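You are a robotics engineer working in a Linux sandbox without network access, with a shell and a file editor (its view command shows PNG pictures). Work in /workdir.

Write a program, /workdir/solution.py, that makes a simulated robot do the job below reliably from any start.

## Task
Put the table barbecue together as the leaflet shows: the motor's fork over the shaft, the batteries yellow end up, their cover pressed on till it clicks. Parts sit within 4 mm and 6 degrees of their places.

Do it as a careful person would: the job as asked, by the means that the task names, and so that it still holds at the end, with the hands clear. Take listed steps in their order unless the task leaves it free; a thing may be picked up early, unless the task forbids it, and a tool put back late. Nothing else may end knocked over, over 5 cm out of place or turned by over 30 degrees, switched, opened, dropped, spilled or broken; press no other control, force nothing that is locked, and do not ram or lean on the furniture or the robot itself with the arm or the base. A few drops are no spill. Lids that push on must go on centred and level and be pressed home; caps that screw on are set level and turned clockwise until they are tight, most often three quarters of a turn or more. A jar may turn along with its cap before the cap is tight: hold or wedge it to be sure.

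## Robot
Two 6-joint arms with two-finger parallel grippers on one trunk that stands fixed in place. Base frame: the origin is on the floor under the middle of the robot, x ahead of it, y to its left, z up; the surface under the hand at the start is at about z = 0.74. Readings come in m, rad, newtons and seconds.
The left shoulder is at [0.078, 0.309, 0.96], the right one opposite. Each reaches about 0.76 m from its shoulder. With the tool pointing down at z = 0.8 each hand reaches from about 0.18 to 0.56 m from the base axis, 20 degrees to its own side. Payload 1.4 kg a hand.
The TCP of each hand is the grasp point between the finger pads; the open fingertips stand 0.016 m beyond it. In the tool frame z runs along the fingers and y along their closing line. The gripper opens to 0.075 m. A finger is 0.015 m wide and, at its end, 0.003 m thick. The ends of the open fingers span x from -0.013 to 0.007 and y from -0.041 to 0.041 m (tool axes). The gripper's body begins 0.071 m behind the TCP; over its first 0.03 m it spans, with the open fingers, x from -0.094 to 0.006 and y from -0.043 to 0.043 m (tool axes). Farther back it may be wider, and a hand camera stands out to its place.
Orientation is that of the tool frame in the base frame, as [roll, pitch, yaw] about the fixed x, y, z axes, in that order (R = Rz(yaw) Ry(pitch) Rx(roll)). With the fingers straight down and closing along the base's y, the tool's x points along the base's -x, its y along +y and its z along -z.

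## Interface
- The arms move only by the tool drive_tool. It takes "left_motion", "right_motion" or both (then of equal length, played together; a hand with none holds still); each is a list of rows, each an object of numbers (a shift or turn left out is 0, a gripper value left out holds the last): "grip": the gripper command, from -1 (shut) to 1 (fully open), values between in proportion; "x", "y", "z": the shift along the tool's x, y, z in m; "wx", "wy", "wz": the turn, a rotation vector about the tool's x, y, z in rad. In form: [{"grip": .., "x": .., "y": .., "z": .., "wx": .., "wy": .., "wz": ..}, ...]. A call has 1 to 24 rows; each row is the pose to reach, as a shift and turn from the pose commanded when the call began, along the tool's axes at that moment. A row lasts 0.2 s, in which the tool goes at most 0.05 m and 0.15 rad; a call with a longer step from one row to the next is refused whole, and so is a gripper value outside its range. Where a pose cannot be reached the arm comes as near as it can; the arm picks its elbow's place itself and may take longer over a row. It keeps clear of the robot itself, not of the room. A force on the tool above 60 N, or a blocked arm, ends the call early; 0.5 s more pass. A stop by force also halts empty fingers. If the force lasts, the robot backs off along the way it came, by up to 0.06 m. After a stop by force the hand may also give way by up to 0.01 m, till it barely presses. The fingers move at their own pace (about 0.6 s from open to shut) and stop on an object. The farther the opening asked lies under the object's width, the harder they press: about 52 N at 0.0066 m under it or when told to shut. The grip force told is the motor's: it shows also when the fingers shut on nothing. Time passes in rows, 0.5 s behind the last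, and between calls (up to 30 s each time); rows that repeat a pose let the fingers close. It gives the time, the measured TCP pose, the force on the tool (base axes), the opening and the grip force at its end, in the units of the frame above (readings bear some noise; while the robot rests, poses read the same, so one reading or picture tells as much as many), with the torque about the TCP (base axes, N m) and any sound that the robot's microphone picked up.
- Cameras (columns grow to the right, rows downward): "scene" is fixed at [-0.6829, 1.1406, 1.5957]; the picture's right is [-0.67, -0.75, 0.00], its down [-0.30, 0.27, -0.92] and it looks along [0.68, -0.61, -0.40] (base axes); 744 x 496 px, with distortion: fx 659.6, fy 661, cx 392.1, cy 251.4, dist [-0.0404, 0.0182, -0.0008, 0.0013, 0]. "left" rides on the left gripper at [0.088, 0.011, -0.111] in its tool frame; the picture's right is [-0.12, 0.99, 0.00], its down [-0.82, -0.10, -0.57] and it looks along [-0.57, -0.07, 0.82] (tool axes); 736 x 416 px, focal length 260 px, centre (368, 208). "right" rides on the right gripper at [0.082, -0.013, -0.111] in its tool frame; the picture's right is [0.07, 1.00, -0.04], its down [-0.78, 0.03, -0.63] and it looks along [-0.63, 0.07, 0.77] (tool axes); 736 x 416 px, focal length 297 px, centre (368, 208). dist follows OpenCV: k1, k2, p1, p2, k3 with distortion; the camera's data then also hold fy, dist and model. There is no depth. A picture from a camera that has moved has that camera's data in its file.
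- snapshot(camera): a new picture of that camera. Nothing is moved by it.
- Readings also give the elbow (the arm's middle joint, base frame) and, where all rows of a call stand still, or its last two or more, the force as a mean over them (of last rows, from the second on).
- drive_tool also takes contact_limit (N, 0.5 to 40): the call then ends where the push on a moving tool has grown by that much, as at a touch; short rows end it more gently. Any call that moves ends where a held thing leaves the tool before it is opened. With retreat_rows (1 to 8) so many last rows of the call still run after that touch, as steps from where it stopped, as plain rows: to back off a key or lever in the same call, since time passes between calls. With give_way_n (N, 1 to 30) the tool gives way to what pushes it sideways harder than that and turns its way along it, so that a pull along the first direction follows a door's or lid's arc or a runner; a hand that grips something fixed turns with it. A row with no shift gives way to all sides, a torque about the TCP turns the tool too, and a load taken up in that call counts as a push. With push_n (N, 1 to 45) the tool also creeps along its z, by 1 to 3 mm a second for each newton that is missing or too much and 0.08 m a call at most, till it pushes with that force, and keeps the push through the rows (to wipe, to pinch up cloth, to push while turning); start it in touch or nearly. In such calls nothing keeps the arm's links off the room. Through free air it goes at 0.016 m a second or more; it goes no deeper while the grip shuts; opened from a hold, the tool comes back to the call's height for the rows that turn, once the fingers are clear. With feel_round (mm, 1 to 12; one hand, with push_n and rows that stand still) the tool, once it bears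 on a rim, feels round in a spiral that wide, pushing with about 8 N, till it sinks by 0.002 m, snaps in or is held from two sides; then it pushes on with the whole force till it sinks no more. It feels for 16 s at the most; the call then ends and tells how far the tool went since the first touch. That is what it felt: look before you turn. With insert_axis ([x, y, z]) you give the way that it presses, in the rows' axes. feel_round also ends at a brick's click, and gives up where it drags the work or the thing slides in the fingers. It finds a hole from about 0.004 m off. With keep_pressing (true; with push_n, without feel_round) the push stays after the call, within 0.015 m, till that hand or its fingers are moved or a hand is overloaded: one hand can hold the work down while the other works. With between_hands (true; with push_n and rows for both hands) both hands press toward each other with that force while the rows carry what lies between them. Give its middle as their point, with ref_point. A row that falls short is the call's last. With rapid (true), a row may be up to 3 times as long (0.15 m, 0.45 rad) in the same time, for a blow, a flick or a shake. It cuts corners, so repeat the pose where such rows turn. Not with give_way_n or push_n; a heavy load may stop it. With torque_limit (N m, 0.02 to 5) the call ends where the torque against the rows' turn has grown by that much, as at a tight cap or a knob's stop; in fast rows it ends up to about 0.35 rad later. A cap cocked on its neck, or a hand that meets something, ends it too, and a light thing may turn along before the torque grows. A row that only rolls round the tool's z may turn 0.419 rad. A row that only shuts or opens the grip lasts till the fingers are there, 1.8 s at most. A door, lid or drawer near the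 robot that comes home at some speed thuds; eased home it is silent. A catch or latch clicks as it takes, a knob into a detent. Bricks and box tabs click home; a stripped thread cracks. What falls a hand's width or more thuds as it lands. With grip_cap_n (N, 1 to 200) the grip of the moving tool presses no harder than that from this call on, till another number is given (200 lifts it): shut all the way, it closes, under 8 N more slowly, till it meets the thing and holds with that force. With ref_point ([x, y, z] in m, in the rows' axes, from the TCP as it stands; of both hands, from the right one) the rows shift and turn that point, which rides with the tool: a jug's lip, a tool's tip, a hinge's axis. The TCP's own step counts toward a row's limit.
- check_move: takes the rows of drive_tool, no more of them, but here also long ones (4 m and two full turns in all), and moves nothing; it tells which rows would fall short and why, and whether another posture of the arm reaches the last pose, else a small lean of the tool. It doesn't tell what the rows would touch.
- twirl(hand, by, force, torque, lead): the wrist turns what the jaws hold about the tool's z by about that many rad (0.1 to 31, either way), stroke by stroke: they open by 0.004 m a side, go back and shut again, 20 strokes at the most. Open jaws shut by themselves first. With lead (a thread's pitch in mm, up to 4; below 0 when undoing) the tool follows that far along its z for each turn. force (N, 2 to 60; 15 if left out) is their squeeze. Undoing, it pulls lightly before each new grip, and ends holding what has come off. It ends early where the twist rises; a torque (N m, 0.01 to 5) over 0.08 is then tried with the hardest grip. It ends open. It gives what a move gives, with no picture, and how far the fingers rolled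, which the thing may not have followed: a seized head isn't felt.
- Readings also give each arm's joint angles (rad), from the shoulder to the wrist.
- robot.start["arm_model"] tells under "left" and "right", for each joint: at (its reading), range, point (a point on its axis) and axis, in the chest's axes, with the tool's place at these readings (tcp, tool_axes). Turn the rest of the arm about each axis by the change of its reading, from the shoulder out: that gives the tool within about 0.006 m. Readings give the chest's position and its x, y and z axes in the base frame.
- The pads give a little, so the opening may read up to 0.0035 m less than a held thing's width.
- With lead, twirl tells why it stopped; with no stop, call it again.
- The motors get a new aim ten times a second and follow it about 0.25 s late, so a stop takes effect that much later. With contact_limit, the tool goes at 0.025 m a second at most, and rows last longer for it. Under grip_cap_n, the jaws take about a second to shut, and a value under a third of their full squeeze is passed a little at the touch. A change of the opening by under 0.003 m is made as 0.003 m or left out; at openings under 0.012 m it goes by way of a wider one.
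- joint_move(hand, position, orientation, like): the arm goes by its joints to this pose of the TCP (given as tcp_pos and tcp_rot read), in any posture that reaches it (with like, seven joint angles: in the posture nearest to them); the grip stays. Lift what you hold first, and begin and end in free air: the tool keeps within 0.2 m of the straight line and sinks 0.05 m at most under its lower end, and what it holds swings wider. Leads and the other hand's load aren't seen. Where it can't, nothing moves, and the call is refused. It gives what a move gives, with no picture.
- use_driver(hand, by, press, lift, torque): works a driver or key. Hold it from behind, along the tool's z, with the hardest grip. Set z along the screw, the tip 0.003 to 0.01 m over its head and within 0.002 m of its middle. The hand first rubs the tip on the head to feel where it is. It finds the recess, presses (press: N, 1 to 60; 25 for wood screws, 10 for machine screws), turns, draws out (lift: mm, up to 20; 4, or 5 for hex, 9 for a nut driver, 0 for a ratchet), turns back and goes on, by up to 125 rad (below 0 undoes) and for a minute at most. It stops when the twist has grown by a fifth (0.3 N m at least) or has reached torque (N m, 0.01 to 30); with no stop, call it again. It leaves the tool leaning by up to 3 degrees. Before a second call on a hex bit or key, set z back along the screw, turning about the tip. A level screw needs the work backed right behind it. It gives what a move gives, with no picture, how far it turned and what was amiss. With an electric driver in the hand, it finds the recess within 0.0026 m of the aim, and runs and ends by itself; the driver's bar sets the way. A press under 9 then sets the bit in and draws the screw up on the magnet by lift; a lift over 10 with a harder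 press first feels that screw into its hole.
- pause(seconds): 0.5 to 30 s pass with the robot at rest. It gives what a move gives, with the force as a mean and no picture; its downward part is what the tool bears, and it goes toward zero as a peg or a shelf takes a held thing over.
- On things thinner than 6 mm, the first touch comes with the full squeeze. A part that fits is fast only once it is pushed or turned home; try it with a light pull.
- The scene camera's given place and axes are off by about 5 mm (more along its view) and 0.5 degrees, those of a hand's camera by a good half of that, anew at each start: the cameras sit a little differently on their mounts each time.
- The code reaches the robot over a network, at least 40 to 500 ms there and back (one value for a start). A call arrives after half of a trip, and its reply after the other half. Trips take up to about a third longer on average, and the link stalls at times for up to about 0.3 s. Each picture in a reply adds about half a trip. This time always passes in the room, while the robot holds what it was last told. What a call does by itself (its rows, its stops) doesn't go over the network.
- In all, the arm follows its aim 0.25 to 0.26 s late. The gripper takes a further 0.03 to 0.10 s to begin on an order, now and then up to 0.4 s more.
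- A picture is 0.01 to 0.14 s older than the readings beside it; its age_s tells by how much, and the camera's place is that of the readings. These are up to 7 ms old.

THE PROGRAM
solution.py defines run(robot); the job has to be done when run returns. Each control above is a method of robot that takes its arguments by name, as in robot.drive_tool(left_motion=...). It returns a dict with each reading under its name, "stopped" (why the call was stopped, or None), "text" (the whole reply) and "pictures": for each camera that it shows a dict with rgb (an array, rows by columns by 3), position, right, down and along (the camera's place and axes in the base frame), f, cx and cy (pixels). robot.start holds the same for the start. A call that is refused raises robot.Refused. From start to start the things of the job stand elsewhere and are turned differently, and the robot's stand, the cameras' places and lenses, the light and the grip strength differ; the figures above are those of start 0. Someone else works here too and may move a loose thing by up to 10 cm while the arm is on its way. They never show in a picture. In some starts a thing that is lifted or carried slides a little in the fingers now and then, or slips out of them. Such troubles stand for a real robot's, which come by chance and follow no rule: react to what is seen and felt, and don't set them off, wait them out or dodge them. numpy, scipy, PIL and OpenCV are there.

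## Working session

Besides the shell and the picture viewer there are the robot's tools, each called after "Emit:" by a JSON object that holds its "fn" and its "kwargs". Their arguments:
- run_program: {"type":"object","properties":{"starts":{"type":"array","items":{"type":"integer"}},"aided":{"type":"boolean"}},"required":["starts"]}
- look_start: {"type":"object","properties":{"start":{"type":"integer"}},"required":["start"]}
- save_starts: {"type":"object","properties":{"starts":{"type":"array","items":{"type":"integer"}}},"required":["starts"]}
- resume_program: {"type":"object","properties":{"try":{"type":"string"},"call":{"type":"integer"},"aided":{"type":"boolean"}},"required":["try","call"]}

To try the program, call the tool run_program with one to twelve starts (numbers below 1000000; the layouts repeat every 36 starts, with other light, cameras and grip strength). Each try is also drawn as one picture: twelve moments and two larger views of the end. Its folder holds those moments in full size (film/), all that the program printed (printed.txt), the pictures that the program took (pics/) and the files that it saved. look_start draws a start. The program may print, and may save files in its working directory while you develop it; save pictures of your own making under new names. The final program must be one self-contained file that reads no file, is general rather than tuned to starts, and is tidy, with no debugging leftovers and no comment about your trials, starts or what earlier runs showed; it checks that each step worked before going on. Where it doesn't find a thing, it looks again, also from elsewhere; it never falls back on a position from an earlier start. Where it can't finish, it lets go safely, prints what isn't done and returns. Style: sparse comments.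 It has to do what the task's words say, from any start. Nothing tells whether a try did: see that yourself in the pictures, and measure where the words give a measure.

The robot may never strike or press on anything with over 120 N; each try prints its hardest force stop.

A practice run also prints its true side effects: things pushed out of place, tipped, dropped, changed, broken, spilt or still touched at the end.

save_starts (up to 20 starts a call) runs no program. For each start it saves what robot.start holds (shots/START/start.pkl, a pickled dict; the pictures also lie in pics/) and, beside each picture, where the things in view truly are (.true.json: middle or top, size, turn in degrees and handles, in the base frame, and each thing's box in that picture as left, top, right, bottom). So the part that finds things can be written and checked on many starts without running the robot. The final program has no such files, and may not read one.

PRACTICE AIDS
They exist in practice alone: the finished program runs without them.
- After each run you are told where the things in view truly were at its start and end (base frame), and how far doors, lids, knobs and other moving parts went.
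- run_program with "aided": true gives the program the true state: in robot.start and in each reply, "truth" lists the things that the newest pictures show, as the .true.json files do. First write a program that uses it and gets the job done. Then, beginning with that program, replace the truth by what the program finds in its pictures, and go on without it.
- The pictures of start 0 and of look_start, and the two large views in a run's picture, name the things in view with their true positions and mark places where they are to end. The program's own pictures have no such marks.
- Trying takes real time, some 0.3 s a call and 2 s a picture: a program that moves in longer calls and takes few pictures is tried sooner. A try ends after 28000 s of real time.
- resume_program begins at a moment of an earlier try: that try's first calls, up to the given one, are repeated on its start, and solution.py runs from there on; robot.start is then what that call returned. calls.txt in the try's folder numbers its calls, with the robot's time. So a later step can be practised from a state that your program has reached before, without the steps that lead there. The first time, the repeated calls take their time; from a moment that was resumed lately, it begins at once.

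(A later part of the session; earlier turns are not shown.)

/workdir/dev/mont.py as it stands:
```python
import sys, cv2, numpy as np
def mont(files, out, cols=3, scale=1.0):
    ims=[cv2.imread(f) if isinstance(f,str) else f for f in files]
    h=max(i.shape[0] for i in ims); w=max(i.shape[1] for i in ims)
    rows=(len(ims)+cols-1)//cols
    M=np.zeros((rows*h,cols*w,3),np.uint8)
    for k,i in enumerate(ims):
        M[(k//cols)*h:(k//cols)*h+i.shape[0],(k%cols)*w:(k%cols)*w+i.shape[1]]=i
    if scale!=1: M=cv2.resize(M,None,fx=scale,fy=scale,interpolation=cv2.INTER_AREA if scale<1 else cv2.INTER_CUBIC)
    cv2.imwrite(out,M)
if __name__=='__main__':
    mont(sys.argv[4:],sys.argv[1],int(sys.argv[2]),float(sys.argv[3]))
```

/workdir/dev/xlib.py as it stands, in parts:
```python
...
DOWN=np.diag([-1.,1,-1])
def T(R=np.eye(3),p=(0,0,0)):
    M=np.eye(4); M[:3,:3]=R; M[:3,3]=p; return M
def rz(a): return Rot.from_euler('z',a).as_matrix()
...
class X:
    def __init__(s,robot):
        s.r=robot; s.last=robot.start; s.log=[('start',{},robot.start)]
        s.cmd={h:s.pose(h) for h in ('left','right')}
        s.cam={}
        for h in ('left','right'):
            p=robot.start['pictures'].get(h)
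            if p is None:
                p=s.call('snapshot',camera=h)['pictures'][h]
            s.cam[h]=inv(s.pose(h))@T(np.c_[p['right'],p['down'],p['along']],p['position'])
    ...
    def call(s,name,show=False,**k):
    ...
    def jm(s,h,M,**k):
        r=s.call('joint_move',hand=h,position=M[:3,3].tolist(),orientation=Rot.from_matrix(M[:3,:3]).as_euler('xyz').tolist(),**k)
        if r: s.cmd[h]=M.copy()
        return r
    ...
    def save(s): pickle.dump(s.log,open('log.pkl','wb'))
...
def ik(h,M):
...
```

```bash
cd /workdir; cat >> dev/xlib.py <<'E'
def thing(x,name,k=0):
    for _,_,r in x.log[::-1]:
        t=r.get('truth')
        if isinstance(t,dict): t=t.get('things')
        L=[a for a in (t or []) if name in a['name']]
        if len(L)>k: return L[k]
def bestview(x,h,tgt,dist,az,el,zmin,up=0.4):
    want=np.array([np.cos(az)*np.cos(el),np.sin(az)*np.cos(el),-np.sin(el)])
    C=[]
    for u in (up,0.15,0.55):
      for p in np.arange(-0.7,1.3,0.15):
        for y in np.arange(-2.6,2.61,0.2):
            for l in (-0.9,-0.6,-0.3,0,0.3,0.6,0.9):
                c,s_=np.cos,np.sin
                R=np.array([[c(y),-s_(y),0],[s_(y),c(y),0],[0,0,1]])@np.array([[c(p),0,-s_(p)],[0,1,0],[s_(p),0,c(p)]])@np.array([[1,0,0],[0,c(l),-s_(l)],[0,s_(l),c(l)]])@DOWN
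                pc=x.cam[h]@np.array([0,-s_(u)*dist,c(u)*dist,1])
                pos=tgt-R@pc[:3]
                if pos[2]<zmin or (pos+R@x.cam[h][:3,3])[2]<zmin+0.04: continue
                d=R@(pc[:3]-x.cam[h][:3,3])/dist
                C.append((np.linalg.norm(d-want)+0.1*abs(l)+0.2*abs(u-up),T(R,pos)))
    C.sort(key=lambda c:c[0])
    for c,M in C[:2500]:
        q=ik(h,M)
        if q is not None and q[3]>0.45: return M,q,c
    return None,None,None
def shoot(x,h,tgt,dist,az,el,zmin,zsafe=0.97):
    M,q,c=bestview(x,h,np.array(tgt),dist,np.radians(az),np.radians(el),zmin)
    if M is None: print('no view'); return
    def up(M):
        for z in np.arange(zsafe,M[2,3],-0.02):
            U=M.copy(); U[2,3]=z
            if ik(h,U) is not None: x.jm(h,U,like=ik(h,U).tolist()); return
    up(x.cmd[h]); up(M)
    if x.jm(h,M,like=q.tolist()):
        x.call('snapshot',camera=h); print('view',len(x.log)-1,round(c,2),end='; ')
E
cat > dev/e1.py <<'E'
def run(robot):
    x=X(robot)
    x.jm('left',T(DOWN,[0.25,0.45,1.0]))
    for loc,d,az,el in [((0,0,0),0.33,90,60),((0,0,0),0.3,90,89),((0.1,0.08,0.02),0.22,90,60),((0.1,0.08,0.02),0.22,180,50),((0.1,0.08,0.02),0.22,0,45),((0.1,0.08,0.02),0.21,135,89),((0.1,0.08,0.02),0.22,240,60),
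                        ((-0.14,0.08,0.02),0.22,180,45),((-0.14,0.08,0.02),0.22,0,45),((-0.14,0.08,0.02),0.21,0,89),((-0.03,-0.08,0.0),0.22,90,50),((-0.03,-0.08,0.0),0.22,90,89),((0,0,0),0.33,0,45),((0,0,0),0.33,180,45)]:
        t=thing(x,'trough'); tg=np.array(t['centre'])+rz(np.radians(t['yaw']))@loc
        shoot(x,'right',tg,d,t['yaw']+az,el,0.935,0.95)
    x.save()
E
cat dev/xlib.py dev/e1.py > solution.py
```

```text
(no output)
```

Emit:
{"fn": "run_program", "kwargs": {"starts": [20], "aided": true}}

```text
start 20: the program ran to its end; ended at 37 s after 37 calls; force stops 0; side effects: none; picture: runs/006_start20/film.png
truly, at the start (base frame, m): barbecue trough middle [0.426, -0.282, 0.824], turned -104.0 degrees; charcoal grate middle [0.223, -0.223, 0.772], turned -90.0 degrees; notched spit rest middle [0.263, -0.538, 0.78], turned -4.0 degrees; notched spit rest middle [0.265, -0.497, 0.78], turned -4.0 degrees; brass worm shaft middle [0.307, -0.63, 0.766], turned -19.0 degrees; red spit motor middle [0.263, -0.403, 0.776], turned -103.0 degrees; blue battery middle [0.752, -0.478, 0.768], turned 55.0 degrees; blue battery middle [0.683, -0.332, 0.768], turned -90.0 degrees; cogged spit middle [0.321, 0.236, 0.767], turned -87.0 degrees; cogged spit middle [0.323, 0.191, 0.767], turned -87.0 degrees; cogged spit middle [0.325, 0.147, 0.767], turned -87.0 degrees; cogged spit middle [0.327, 0.102, 0.767], turned -87.0 degrees; cogged spit middle [0.329, 0.057, 0.767], turned -87.0 degrees; cogged spit middle [0.331, 0.013, 0.767], turned -87.0 degrees; red cog guard middle [0.437, -0.762, 0.757], turned -5.0 degrees; battery cover middle [0.591, -0.465, 0.759], turned 103.0 degrees
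truly, at the end (base frame, m): barbecue trough middle [0.426, -0.282, 0.824], turned -104.0 degrees; charcoal grate middle [0.223, -0.223, 0.772], turned -90.0 degrees; notched spit rest middle [0.263, -0.538, 0.78], turned -4.0 degrees; notched spit rest middle [0.265, -0.497, 0.78], turned -4.0 degrees; brass worm shaft middle [0.307, -0.63, 0.766], turned -19.0 degrees; red spit motor middle [0.263, -0.403, 0.776], turned -103.0 degrees; blue battery middle [0.752, -0.478, 0.768], turned 55.0 degrees; blue battery middle [0.683, -0.332, 0.768], turned -90.0 degrees; cogged spit middle [0.321, 0.236, 0.767], turned -87.0 degrees; cogged spit middle [0.323, 0.191, 0.767], turned -87.0 degrees; cogged spit middle [0.325, 0.147, 0.767], turned -87.0 degrees; cogged spit middle [0.327, 0.102, 0.767], turned -87.0 degrees; cogged spit middle [0.329, 0.057, 0.767], turned -87.0 degrees; cogged spit middle [0.331, 0.013, 0.767], turned -87.0 degrees; red cog guard middle [0.437, -0.762, 0.757], turned -5.0 degrees; battery cover middle [0.591, -0.465, 0.759], turned 103.0 degrees
view 3 0.04; view 5 0.02; view 7 0.04; view 9 0.09; view 11 0.16; view 14 0.05; view 17 0.28; view 20 0.06; view 23 0.47; view 26 0.06; view 29 0.06; view 32 0.12; view 35 0.34; view 37 0.1;
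```

```bash
cd /workdir; cat > dev/lv.py <<'E'
# lv.py run cols scale [indices]: montage of the logged pictures (hand pictures turned upright)
import sys,cv2,pickle,glob,numpy as np
sys.path.insert(0,'/workdir/dev')
from mont import mont
def pics(run):
    L=pickle.load(open(glob.glob(f'/workdir/runs/{run}*/log.pkl')[0],'rb'))
    return {i:(c,p,r) for i,(n,k,r) in enumerate(L) if i for c,p in r.get('pictures',{}).items()}
if __name__=='__main__':
    P=pics(sys.argv[1]); idx=[int(a) for a in sys.argv[4:]] or list(P)
    ims=[]
    for i in idx:
        c,p,_=P[i]; im=p['rgb'][...,::-1]
        im=np.ascontiguousarray(im if c=='scene' else im[::-1,::-1])
        cv2.putText(im,str(i),(5,20),0,0.7,(255,0,255),2); ims.append(im)
    mont(ims,'/workdir/view/a.png',int(sys.argv[2]),float(sys.argv[3]))
E
python3 dev/lv.py 006 3 0.9
```

```text
(no output)
```

View /workdir/view/a.png

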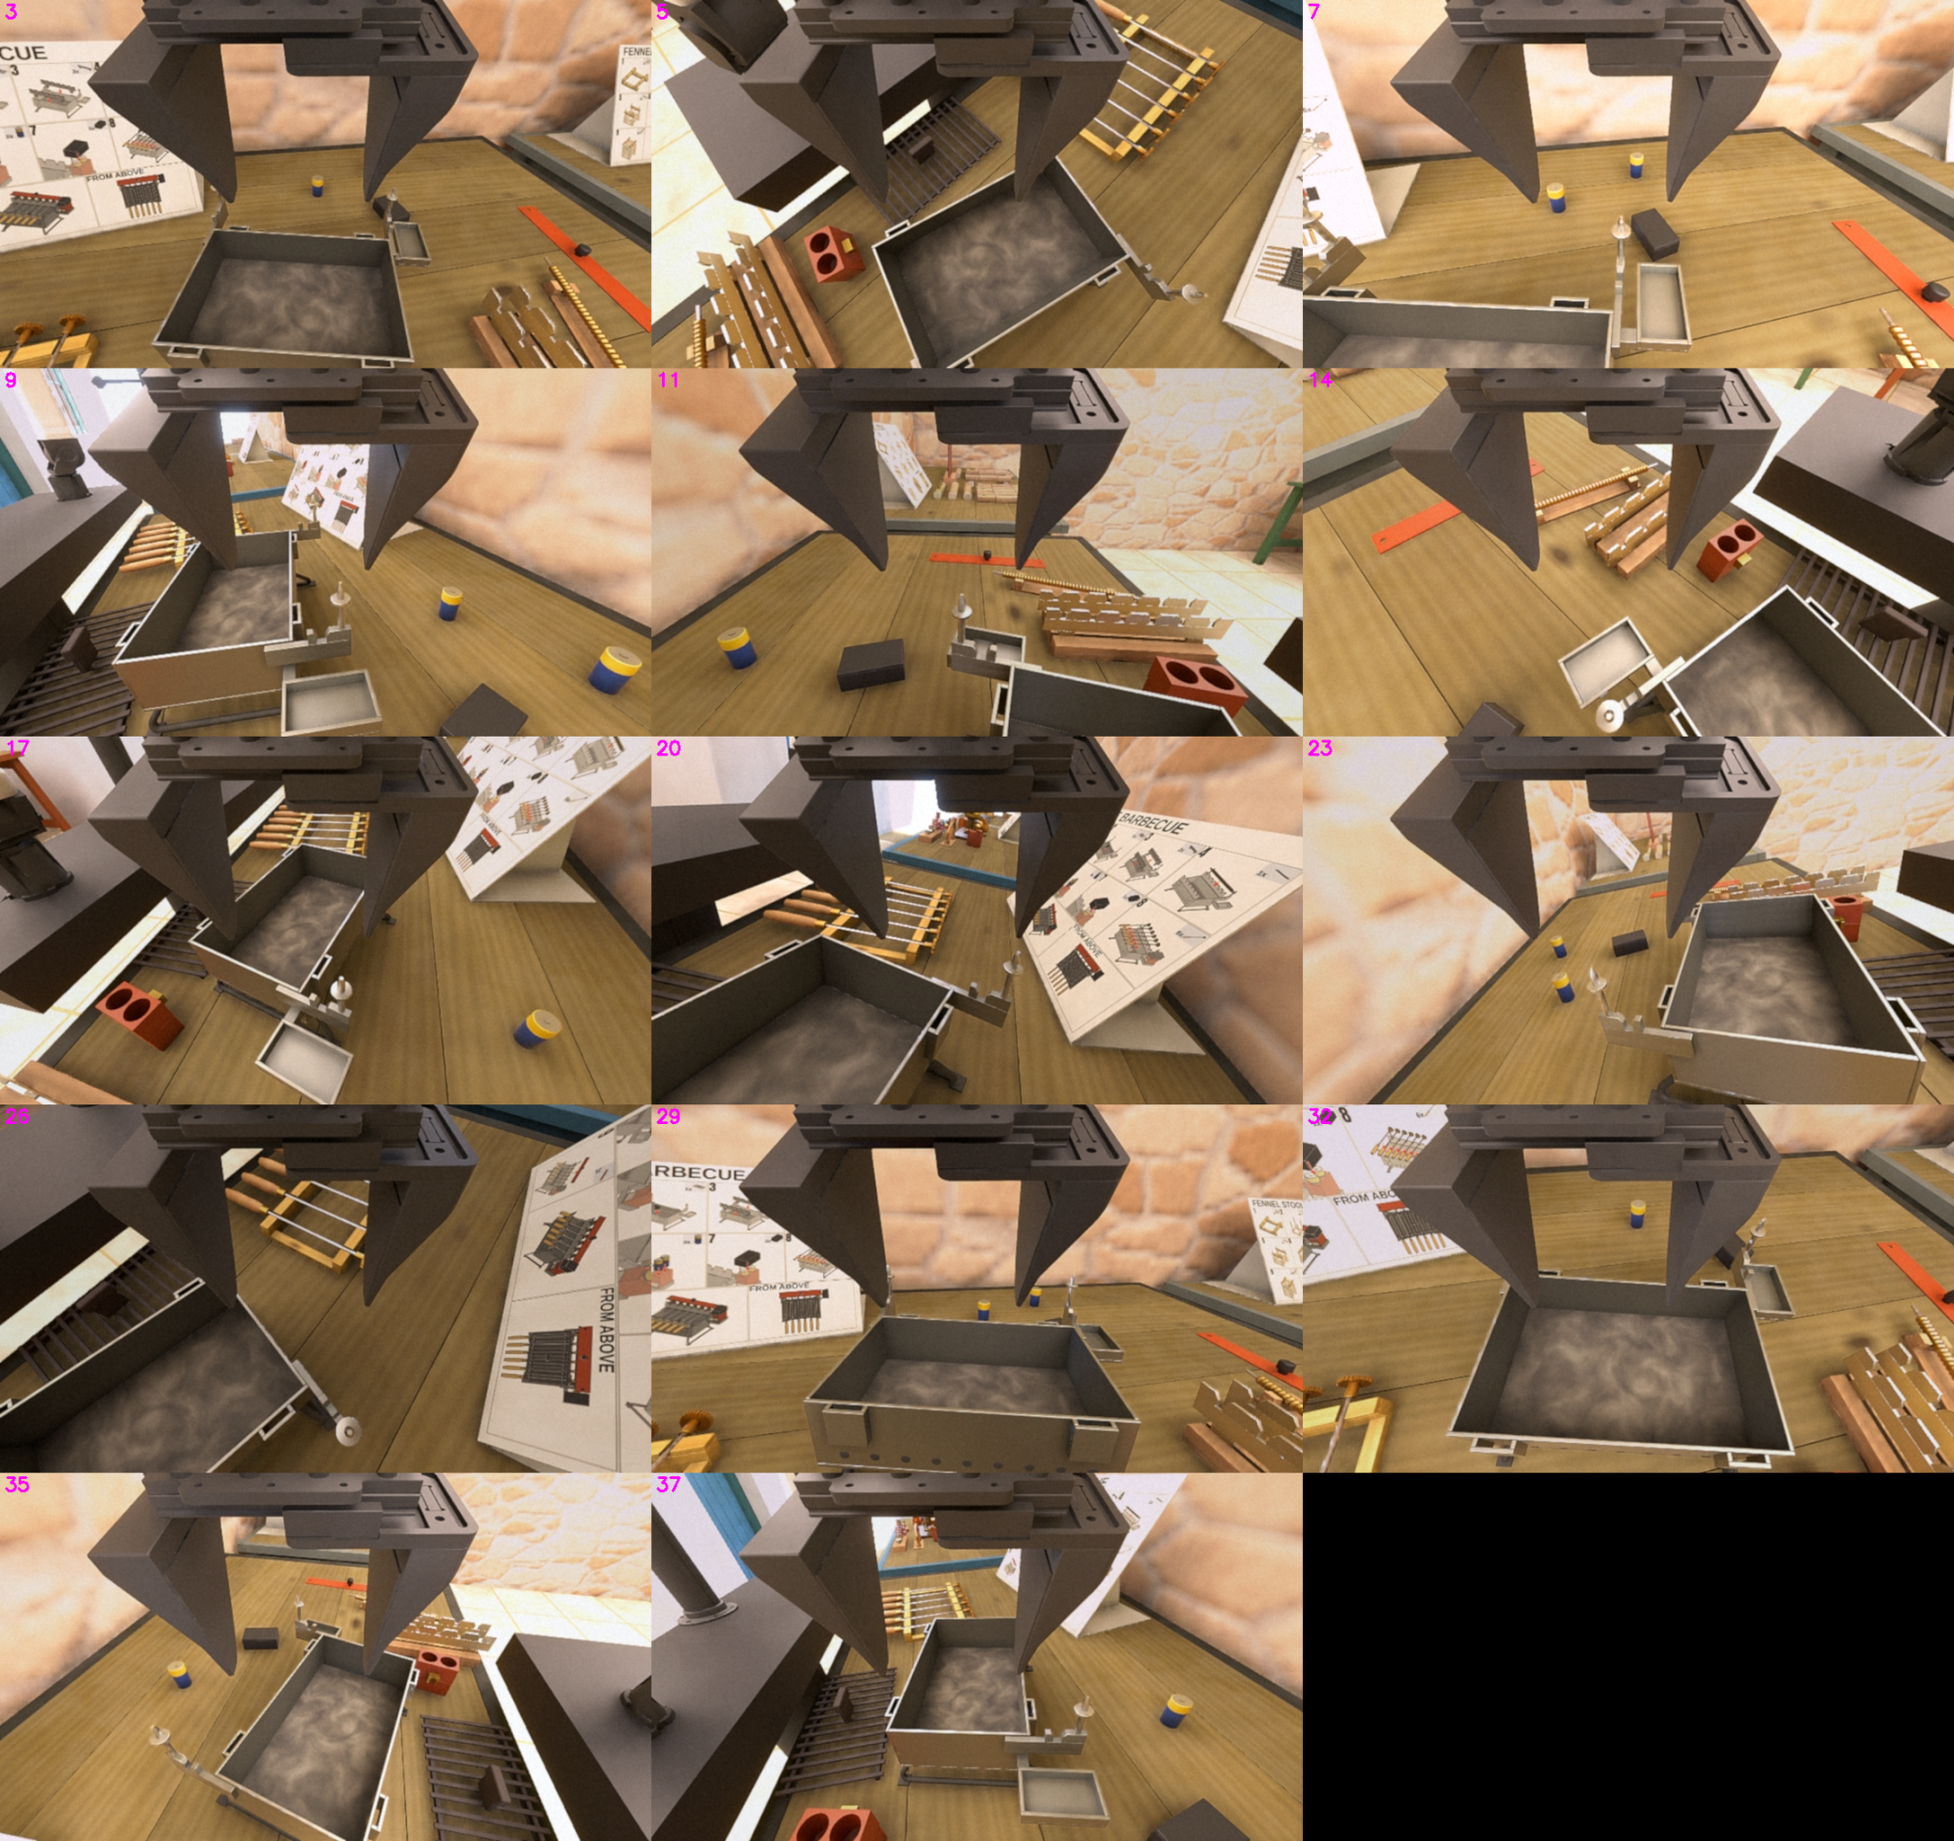

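```bash
cd /workdir; cat > dev/e1.py <<'E'
def run(robot):
    x=X(robot)
    for loc,d,az,el in [((0,0,0),0.3,0,70),((0.1,0,0),0.17,0,60),((0.1,0.1,0),0.17,-90,45),((-0.07,0.08,0),0.17,-90,50),((0,0.05,0),0.27,-90,50),((0.1,0.05,0),0.17,-90,85)]:
        shoot(x,'left',np.array([0.325,0.147,0.77])+loc,d,az,el,0.82,0.9)
    x.jm('left',T(DOWN,[0.25,0.45,1.0]))
    for p,d,az,el,zm in [((0.263,-0.403,0.78),0.18,-90,85,0.85),((0.263,-0.403,0.78),0.2,-140,55,0.89),((0.263,-0.403,0.78),0.17,80,50,0.87),((0.265,-0.497,0.78),0.2,-94,45,0.85),((0.263,-0.538,0.78),0.18,86,35,0.85),((0.263,-0.52,0.78),0.2,86,85,0.85),
          ((0.35,-0.538,0.78),0.15,86,35,0.85),((0.307,-0.63,0.766),0.2,-109,70,0.85),((0.42,-0.67,0.766),0.15,-109,70,0.82),((0.19,-0.59,0.766),0.16,71,70,0.84),((0.307,-0.63,0.766),0.2,71,35,0.85),
          ((0.437,-0.762,0.757),0.2,-95,70,0.85),((0.34,-0.755,0.757),0.14,-95,80,0.79),((0.437,-0.762,0.757),0.16,-95,40,0.82),((0.591,-0.465,0.759),0.16,-20,50,0.82),((0.223,-0.223,0.772),0.22,0,85,0.89),((0.223,-0.223,0.772),0.22,90,50,0.86)]:
        shoot(x,'right',p,d,az,el,zm,0.96)
    x.save()
E
cat dev/xlib.py dev/e1.py > solution.py
```

```text
(no output)
```

Emit:
{"fn": "run_program", "kwargs": {"starts": [20], "aided": true}}

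```text
start 20: the program ran to its end; ended at 81 s after 83 calls; force stops 0; side effects: none; picture: runs/007_start20/film.png
truly, at the start (base frame, m): barbecue trough middle [0.426, -0.282, 0.824], turned -104.0 degrees; charcoal grate middle [0.223, -0.223, 0.772], turned -90.0 degrees; notched spit rest middle [0.263, -0.538, 0.78], turned -4.0 degrees; notched spit rest middle [0.265, -0.497, 0.78], turned -4.0 degrees; brass worm shaft middle [0.307, -0.63, 0.766], turned -19.0 degrees; red spit motor middle [0.263, -0.403, 0.776], turned -103.0 degrees; blue battery middle [0.752, -0.478, 0.768], turned 55.0 degrees; blue battery middle [0.683, -0.332, 0.768], turned -90.0 degrees; cogged spit middle [0.321, 0.236, 0.767], turned -87.0 degrees; cogged spit middle [0.323, 0.191, 0.767], turned -87.0 degrees; cogged spit middle [0.325, 0.147, 0.767], turned -87.0 degrees; cogged spit middle [0.327, 0.102, 0.767], turned -87.0 degrees; cogged spit middle [0.329, 0.057, 0.767], turned -87.0 degrees; cogged spit middle [0.331, 0.013, 0.767], turned -87.0 degrees; red cog guard middle [0.437, -0.762, 0.757], turned -5.0 degrees; battery cover middle [0.591, -0.465, 0.759], turned 103.0 degrees
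truly, at the end (base frame, m): barbecue trough middle [0.426, -0.281, 0.824], turned -104.0 degrees; charcoal grate middle [0.223, -0.223, 0.772], turned -90.0 degrees; notched spit rest middle [0.263, -0.538, 0.78], turned -4.0 degrees; notched spit rest middle [0.265, -0.497, 0.78], turned -4.0 degrees; brass worm shaft middle [0.307, -0.63, 0.766], turned -19.0 degrees; red spit motor middle [0.263, -0.403, 0.776], turned -103.0 degrees; blue battery middle [0.752, -0.478, 0.768], turned 55.0 degrees; blue battery middle [0.683, -0.332, 0.768], turned -90.0 degrees; cogged spit middle [0.321, 0.236, 0.767], turned -87.0 degrees; cogged spit middle [0.323, 0.191, 0.767], turned -87.0 degrees; cogged spit middle [0.325, 0.147, 0.767], turned -87.0 degrees; cogged spit middle [0.327, 0.102, 0.767], turned -87.0 degrees; cogged spit middle [0.329, 0.057, 0.767], turned -87.0 degrees; cogged spit middle [0.331, 0.013, 0.767], turned -87.0 degrees; red cog guard middle [0.437, -0.762, 0.757], turned -5.0 degrees; battery cover middle [0.591, -0.465, 0.759], turned 103.0 degrees
view 2 0.03; view 5 0.04; view 9 0.07; view 13 0.05; view 16 0.05; view 19 0.04; view 23 0.05; view 27 0.17; no view
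view 31 0.05; view 35 0.31; view 39 0.03; view 43 0.39; view 47 0.07; view 51 0.14; view 55 0.31; view 59 0.36; view 63 0.11; view 67 0.22; view 71 0.07; view 75 0.04; view 79 0.2; view 83 0.02;
```

```bash
cd /workdir; python3 dev/lv.py 007 3 0.9 2 5 9 13 16 19 23 27 31 35 39 43; cp view/a.png view/b.png; python3 dev/lv.py 007 3 0.9 47 51 55 59 63 67 71 75 83
```

```text
(no output)
```

View /workdir/view/b.png

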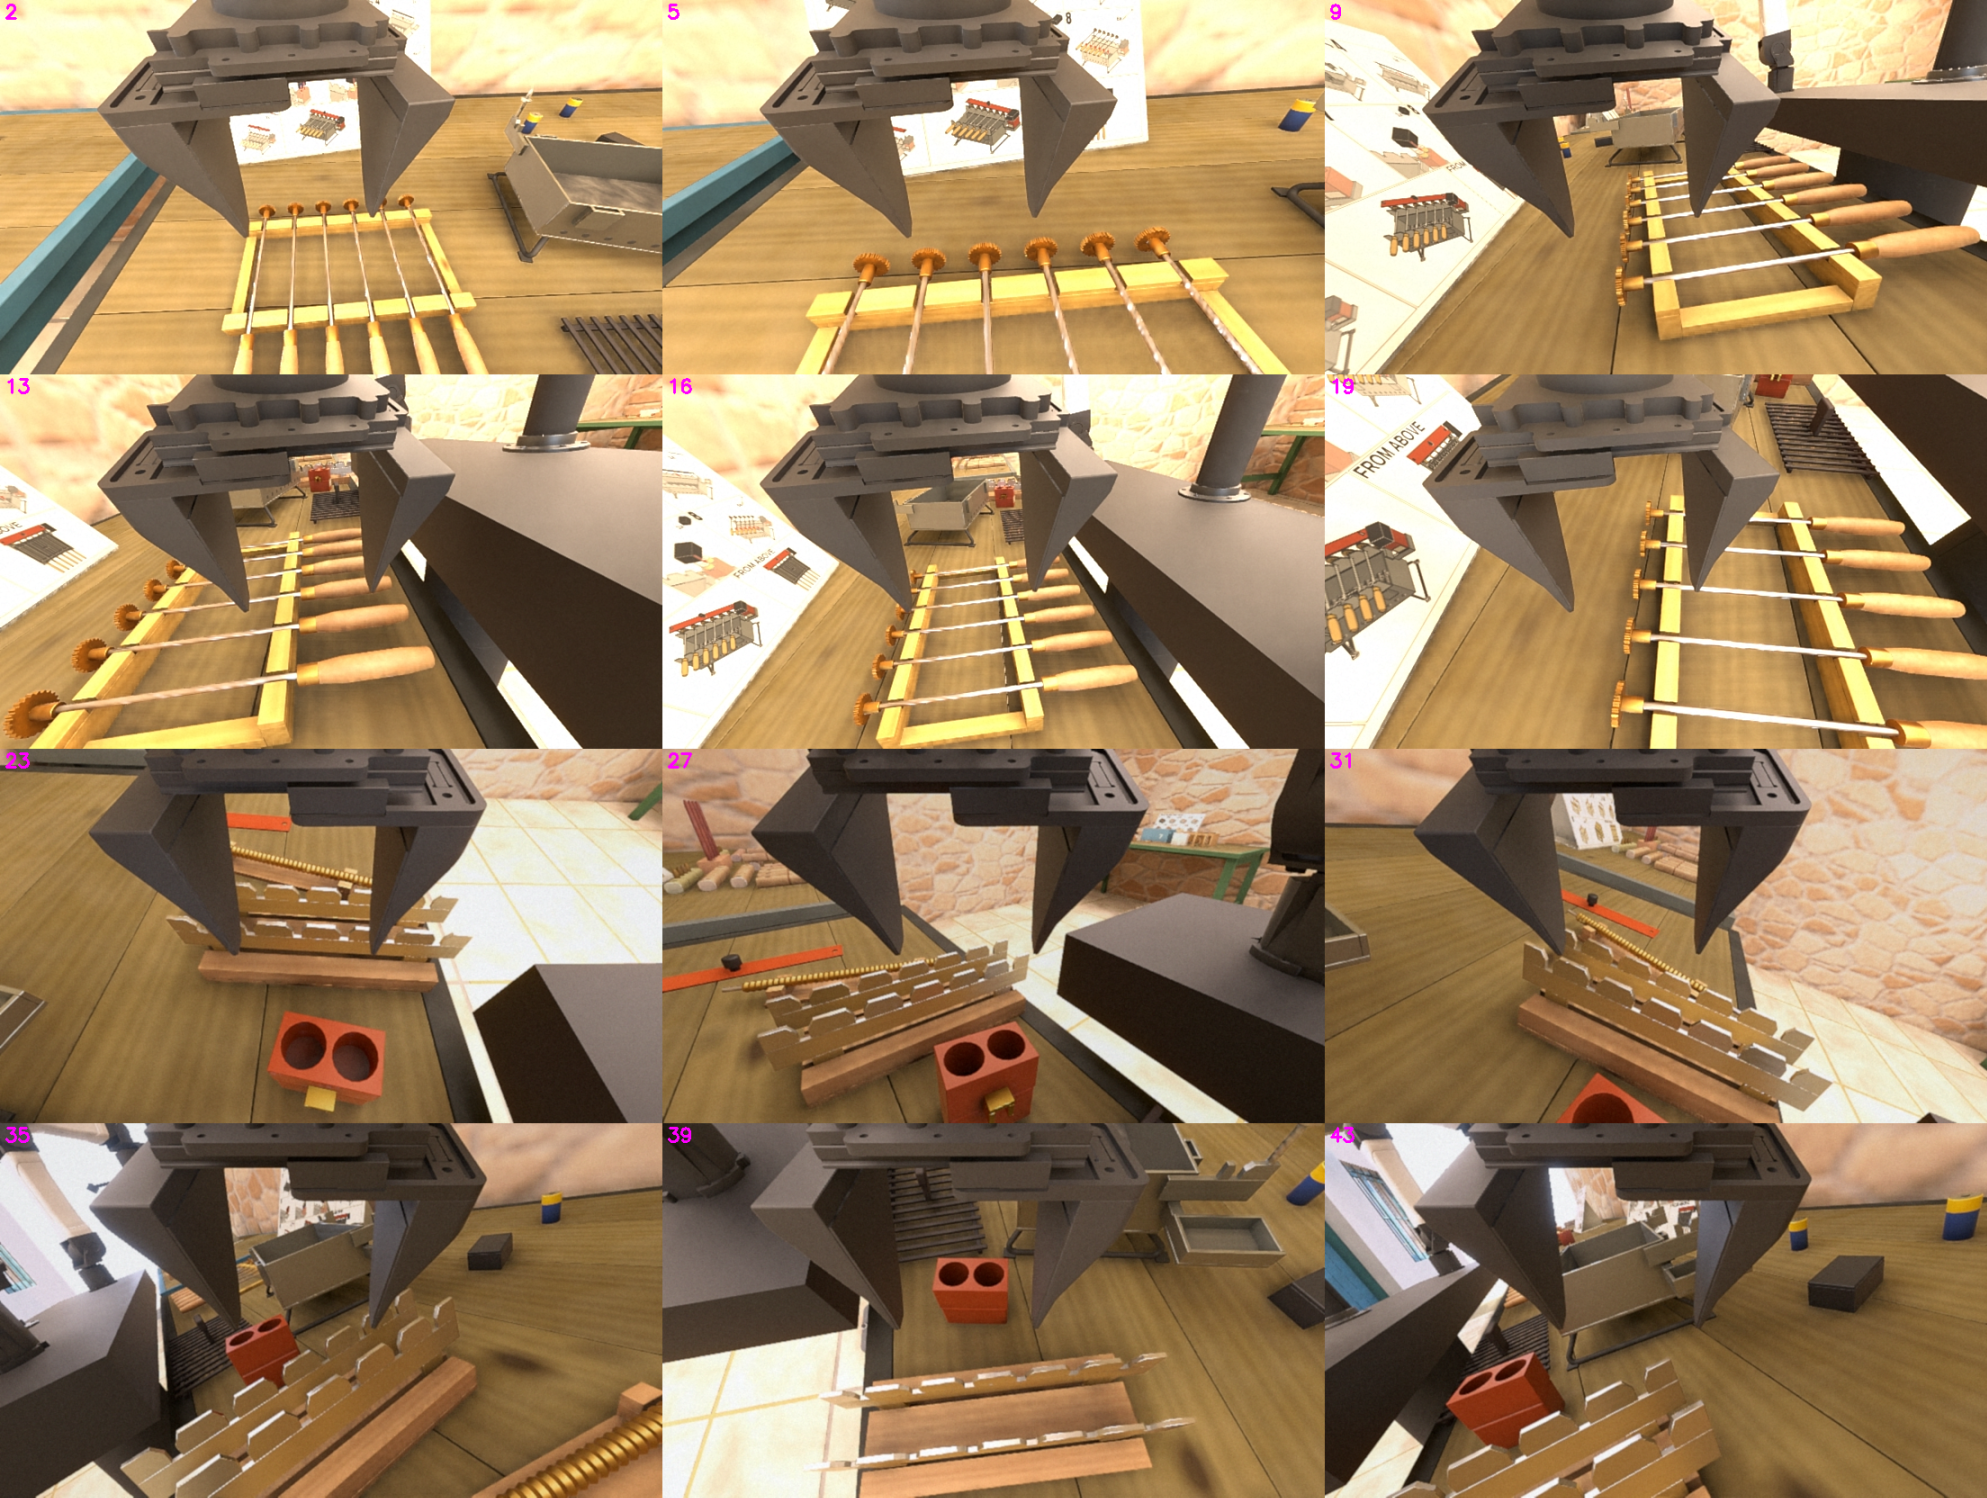

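View /workdir/view/a.png

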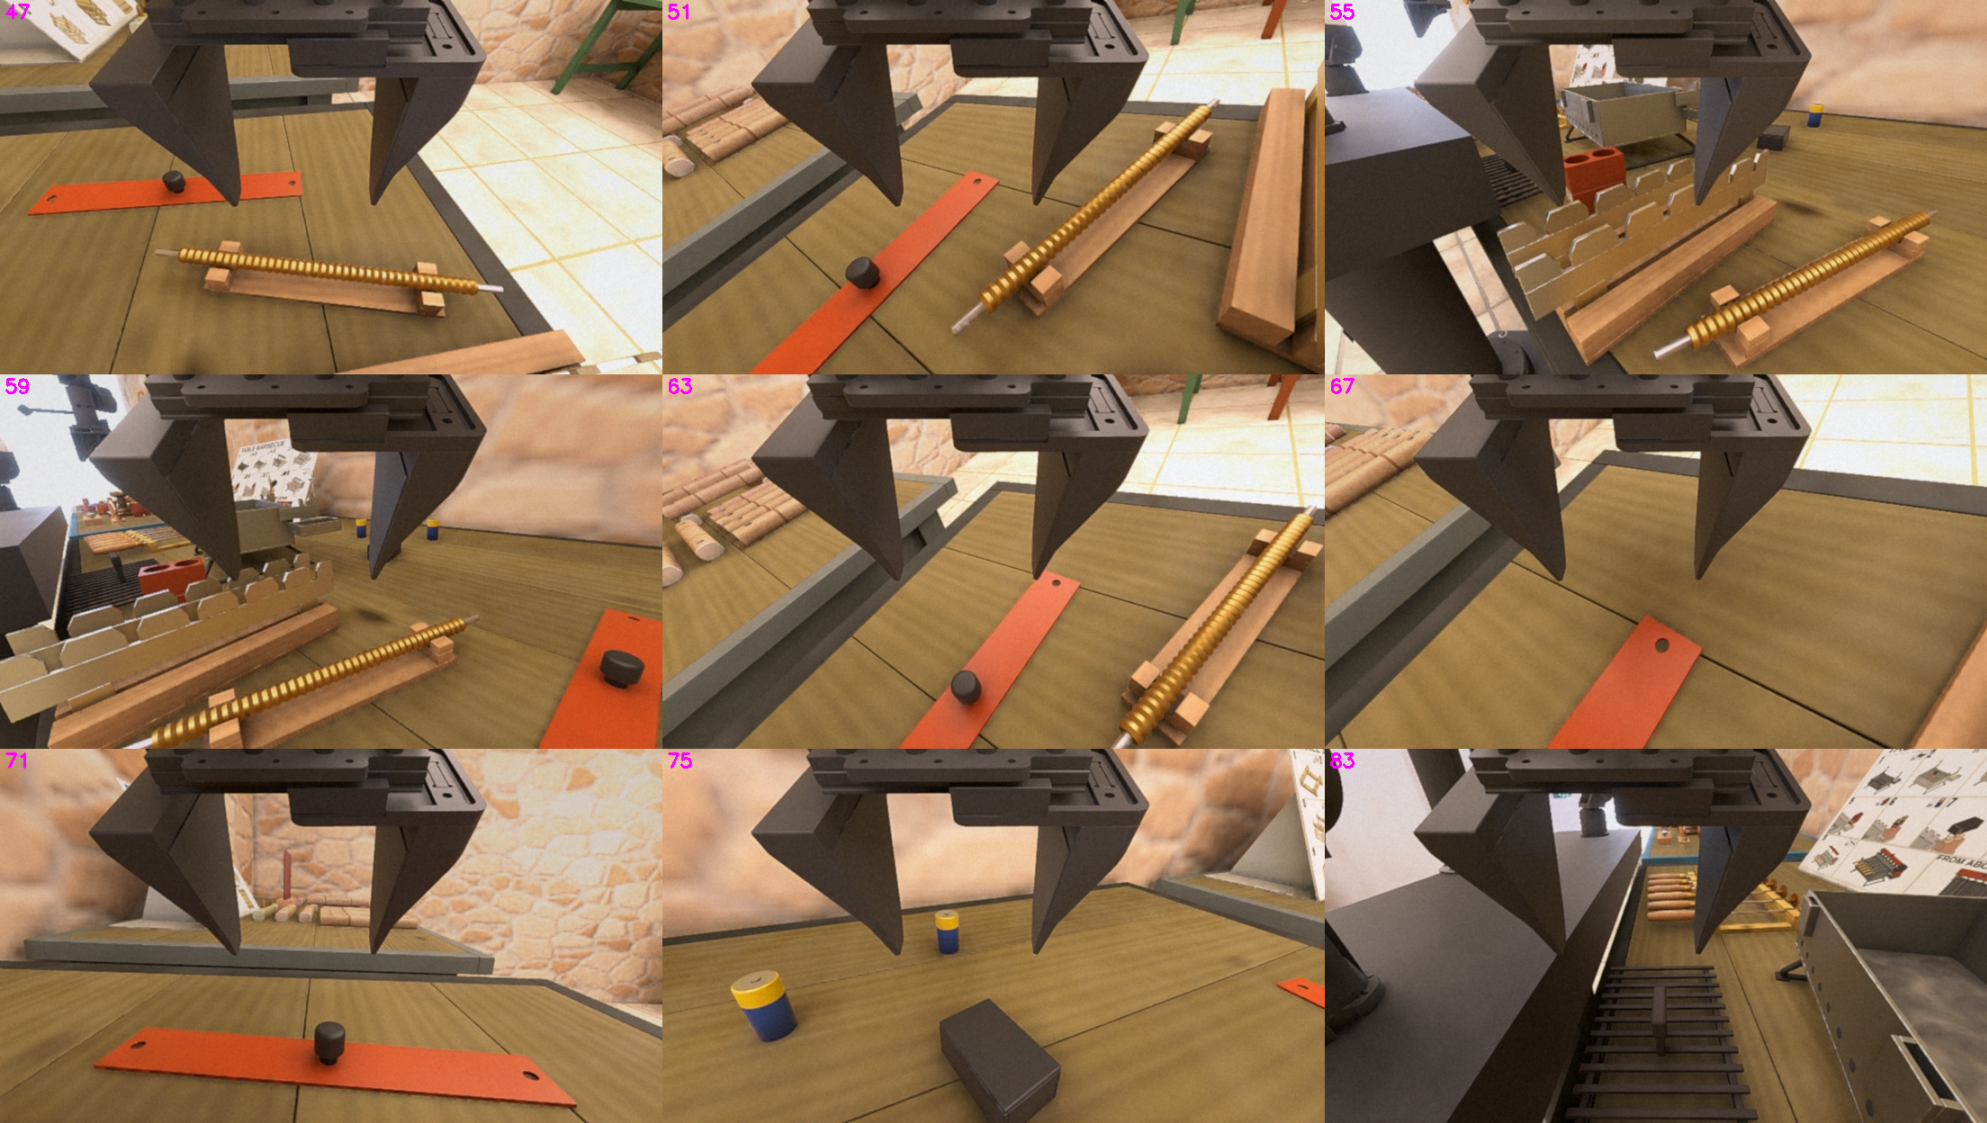

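```bash
cd /workdir; cat > dev/crop.py <<'E'
# crop.py cols zoom run:idx:x:y:w:h ...  (coordinates in the upright picture)
import sys,cv2,numpy as np
sys.path.insert(0,'/workdir/dev')
from lv import pics; from mont import mont
ims=[];C={}
for a in sys.argv[3:]:
    run,*v=a.split(':'); i,x,y,w,h=map(int,v)
    if run not in C: C[run]=pics(run)
    c,p,_=C[run][i]; im=p['rgb'][...,::-1]
    if c!='scene': im=im[::-1,::-1]
    z=float(sys.argv[2])
    im=cv2.resize(np.ascontiguousarray(im[y:y+h,x:x+w]),None,fx=z,fy=z,interpolation=cv2.INTER_CUBIC)
    cv2.putText(im,f'{run}:{i}',(5,20),0,0.6,(255,0,255),2); ims.append(im)
mont(ims,'/workdir/view/a.png',int(sys.argv[1]),1)
E
python3 dev/crop.py 3 3.6 006:9:280:235:170:150 006:20:290:230:170:150 006:11:300:245:170:150 007:39:545:20:170:150 007:27:280:266:170:150 007:2:530:90:170:150 007:31:215:205:170:150 007:59:0:265:170:150 005:10:230:240:170:150
```

```text
(no output)
```

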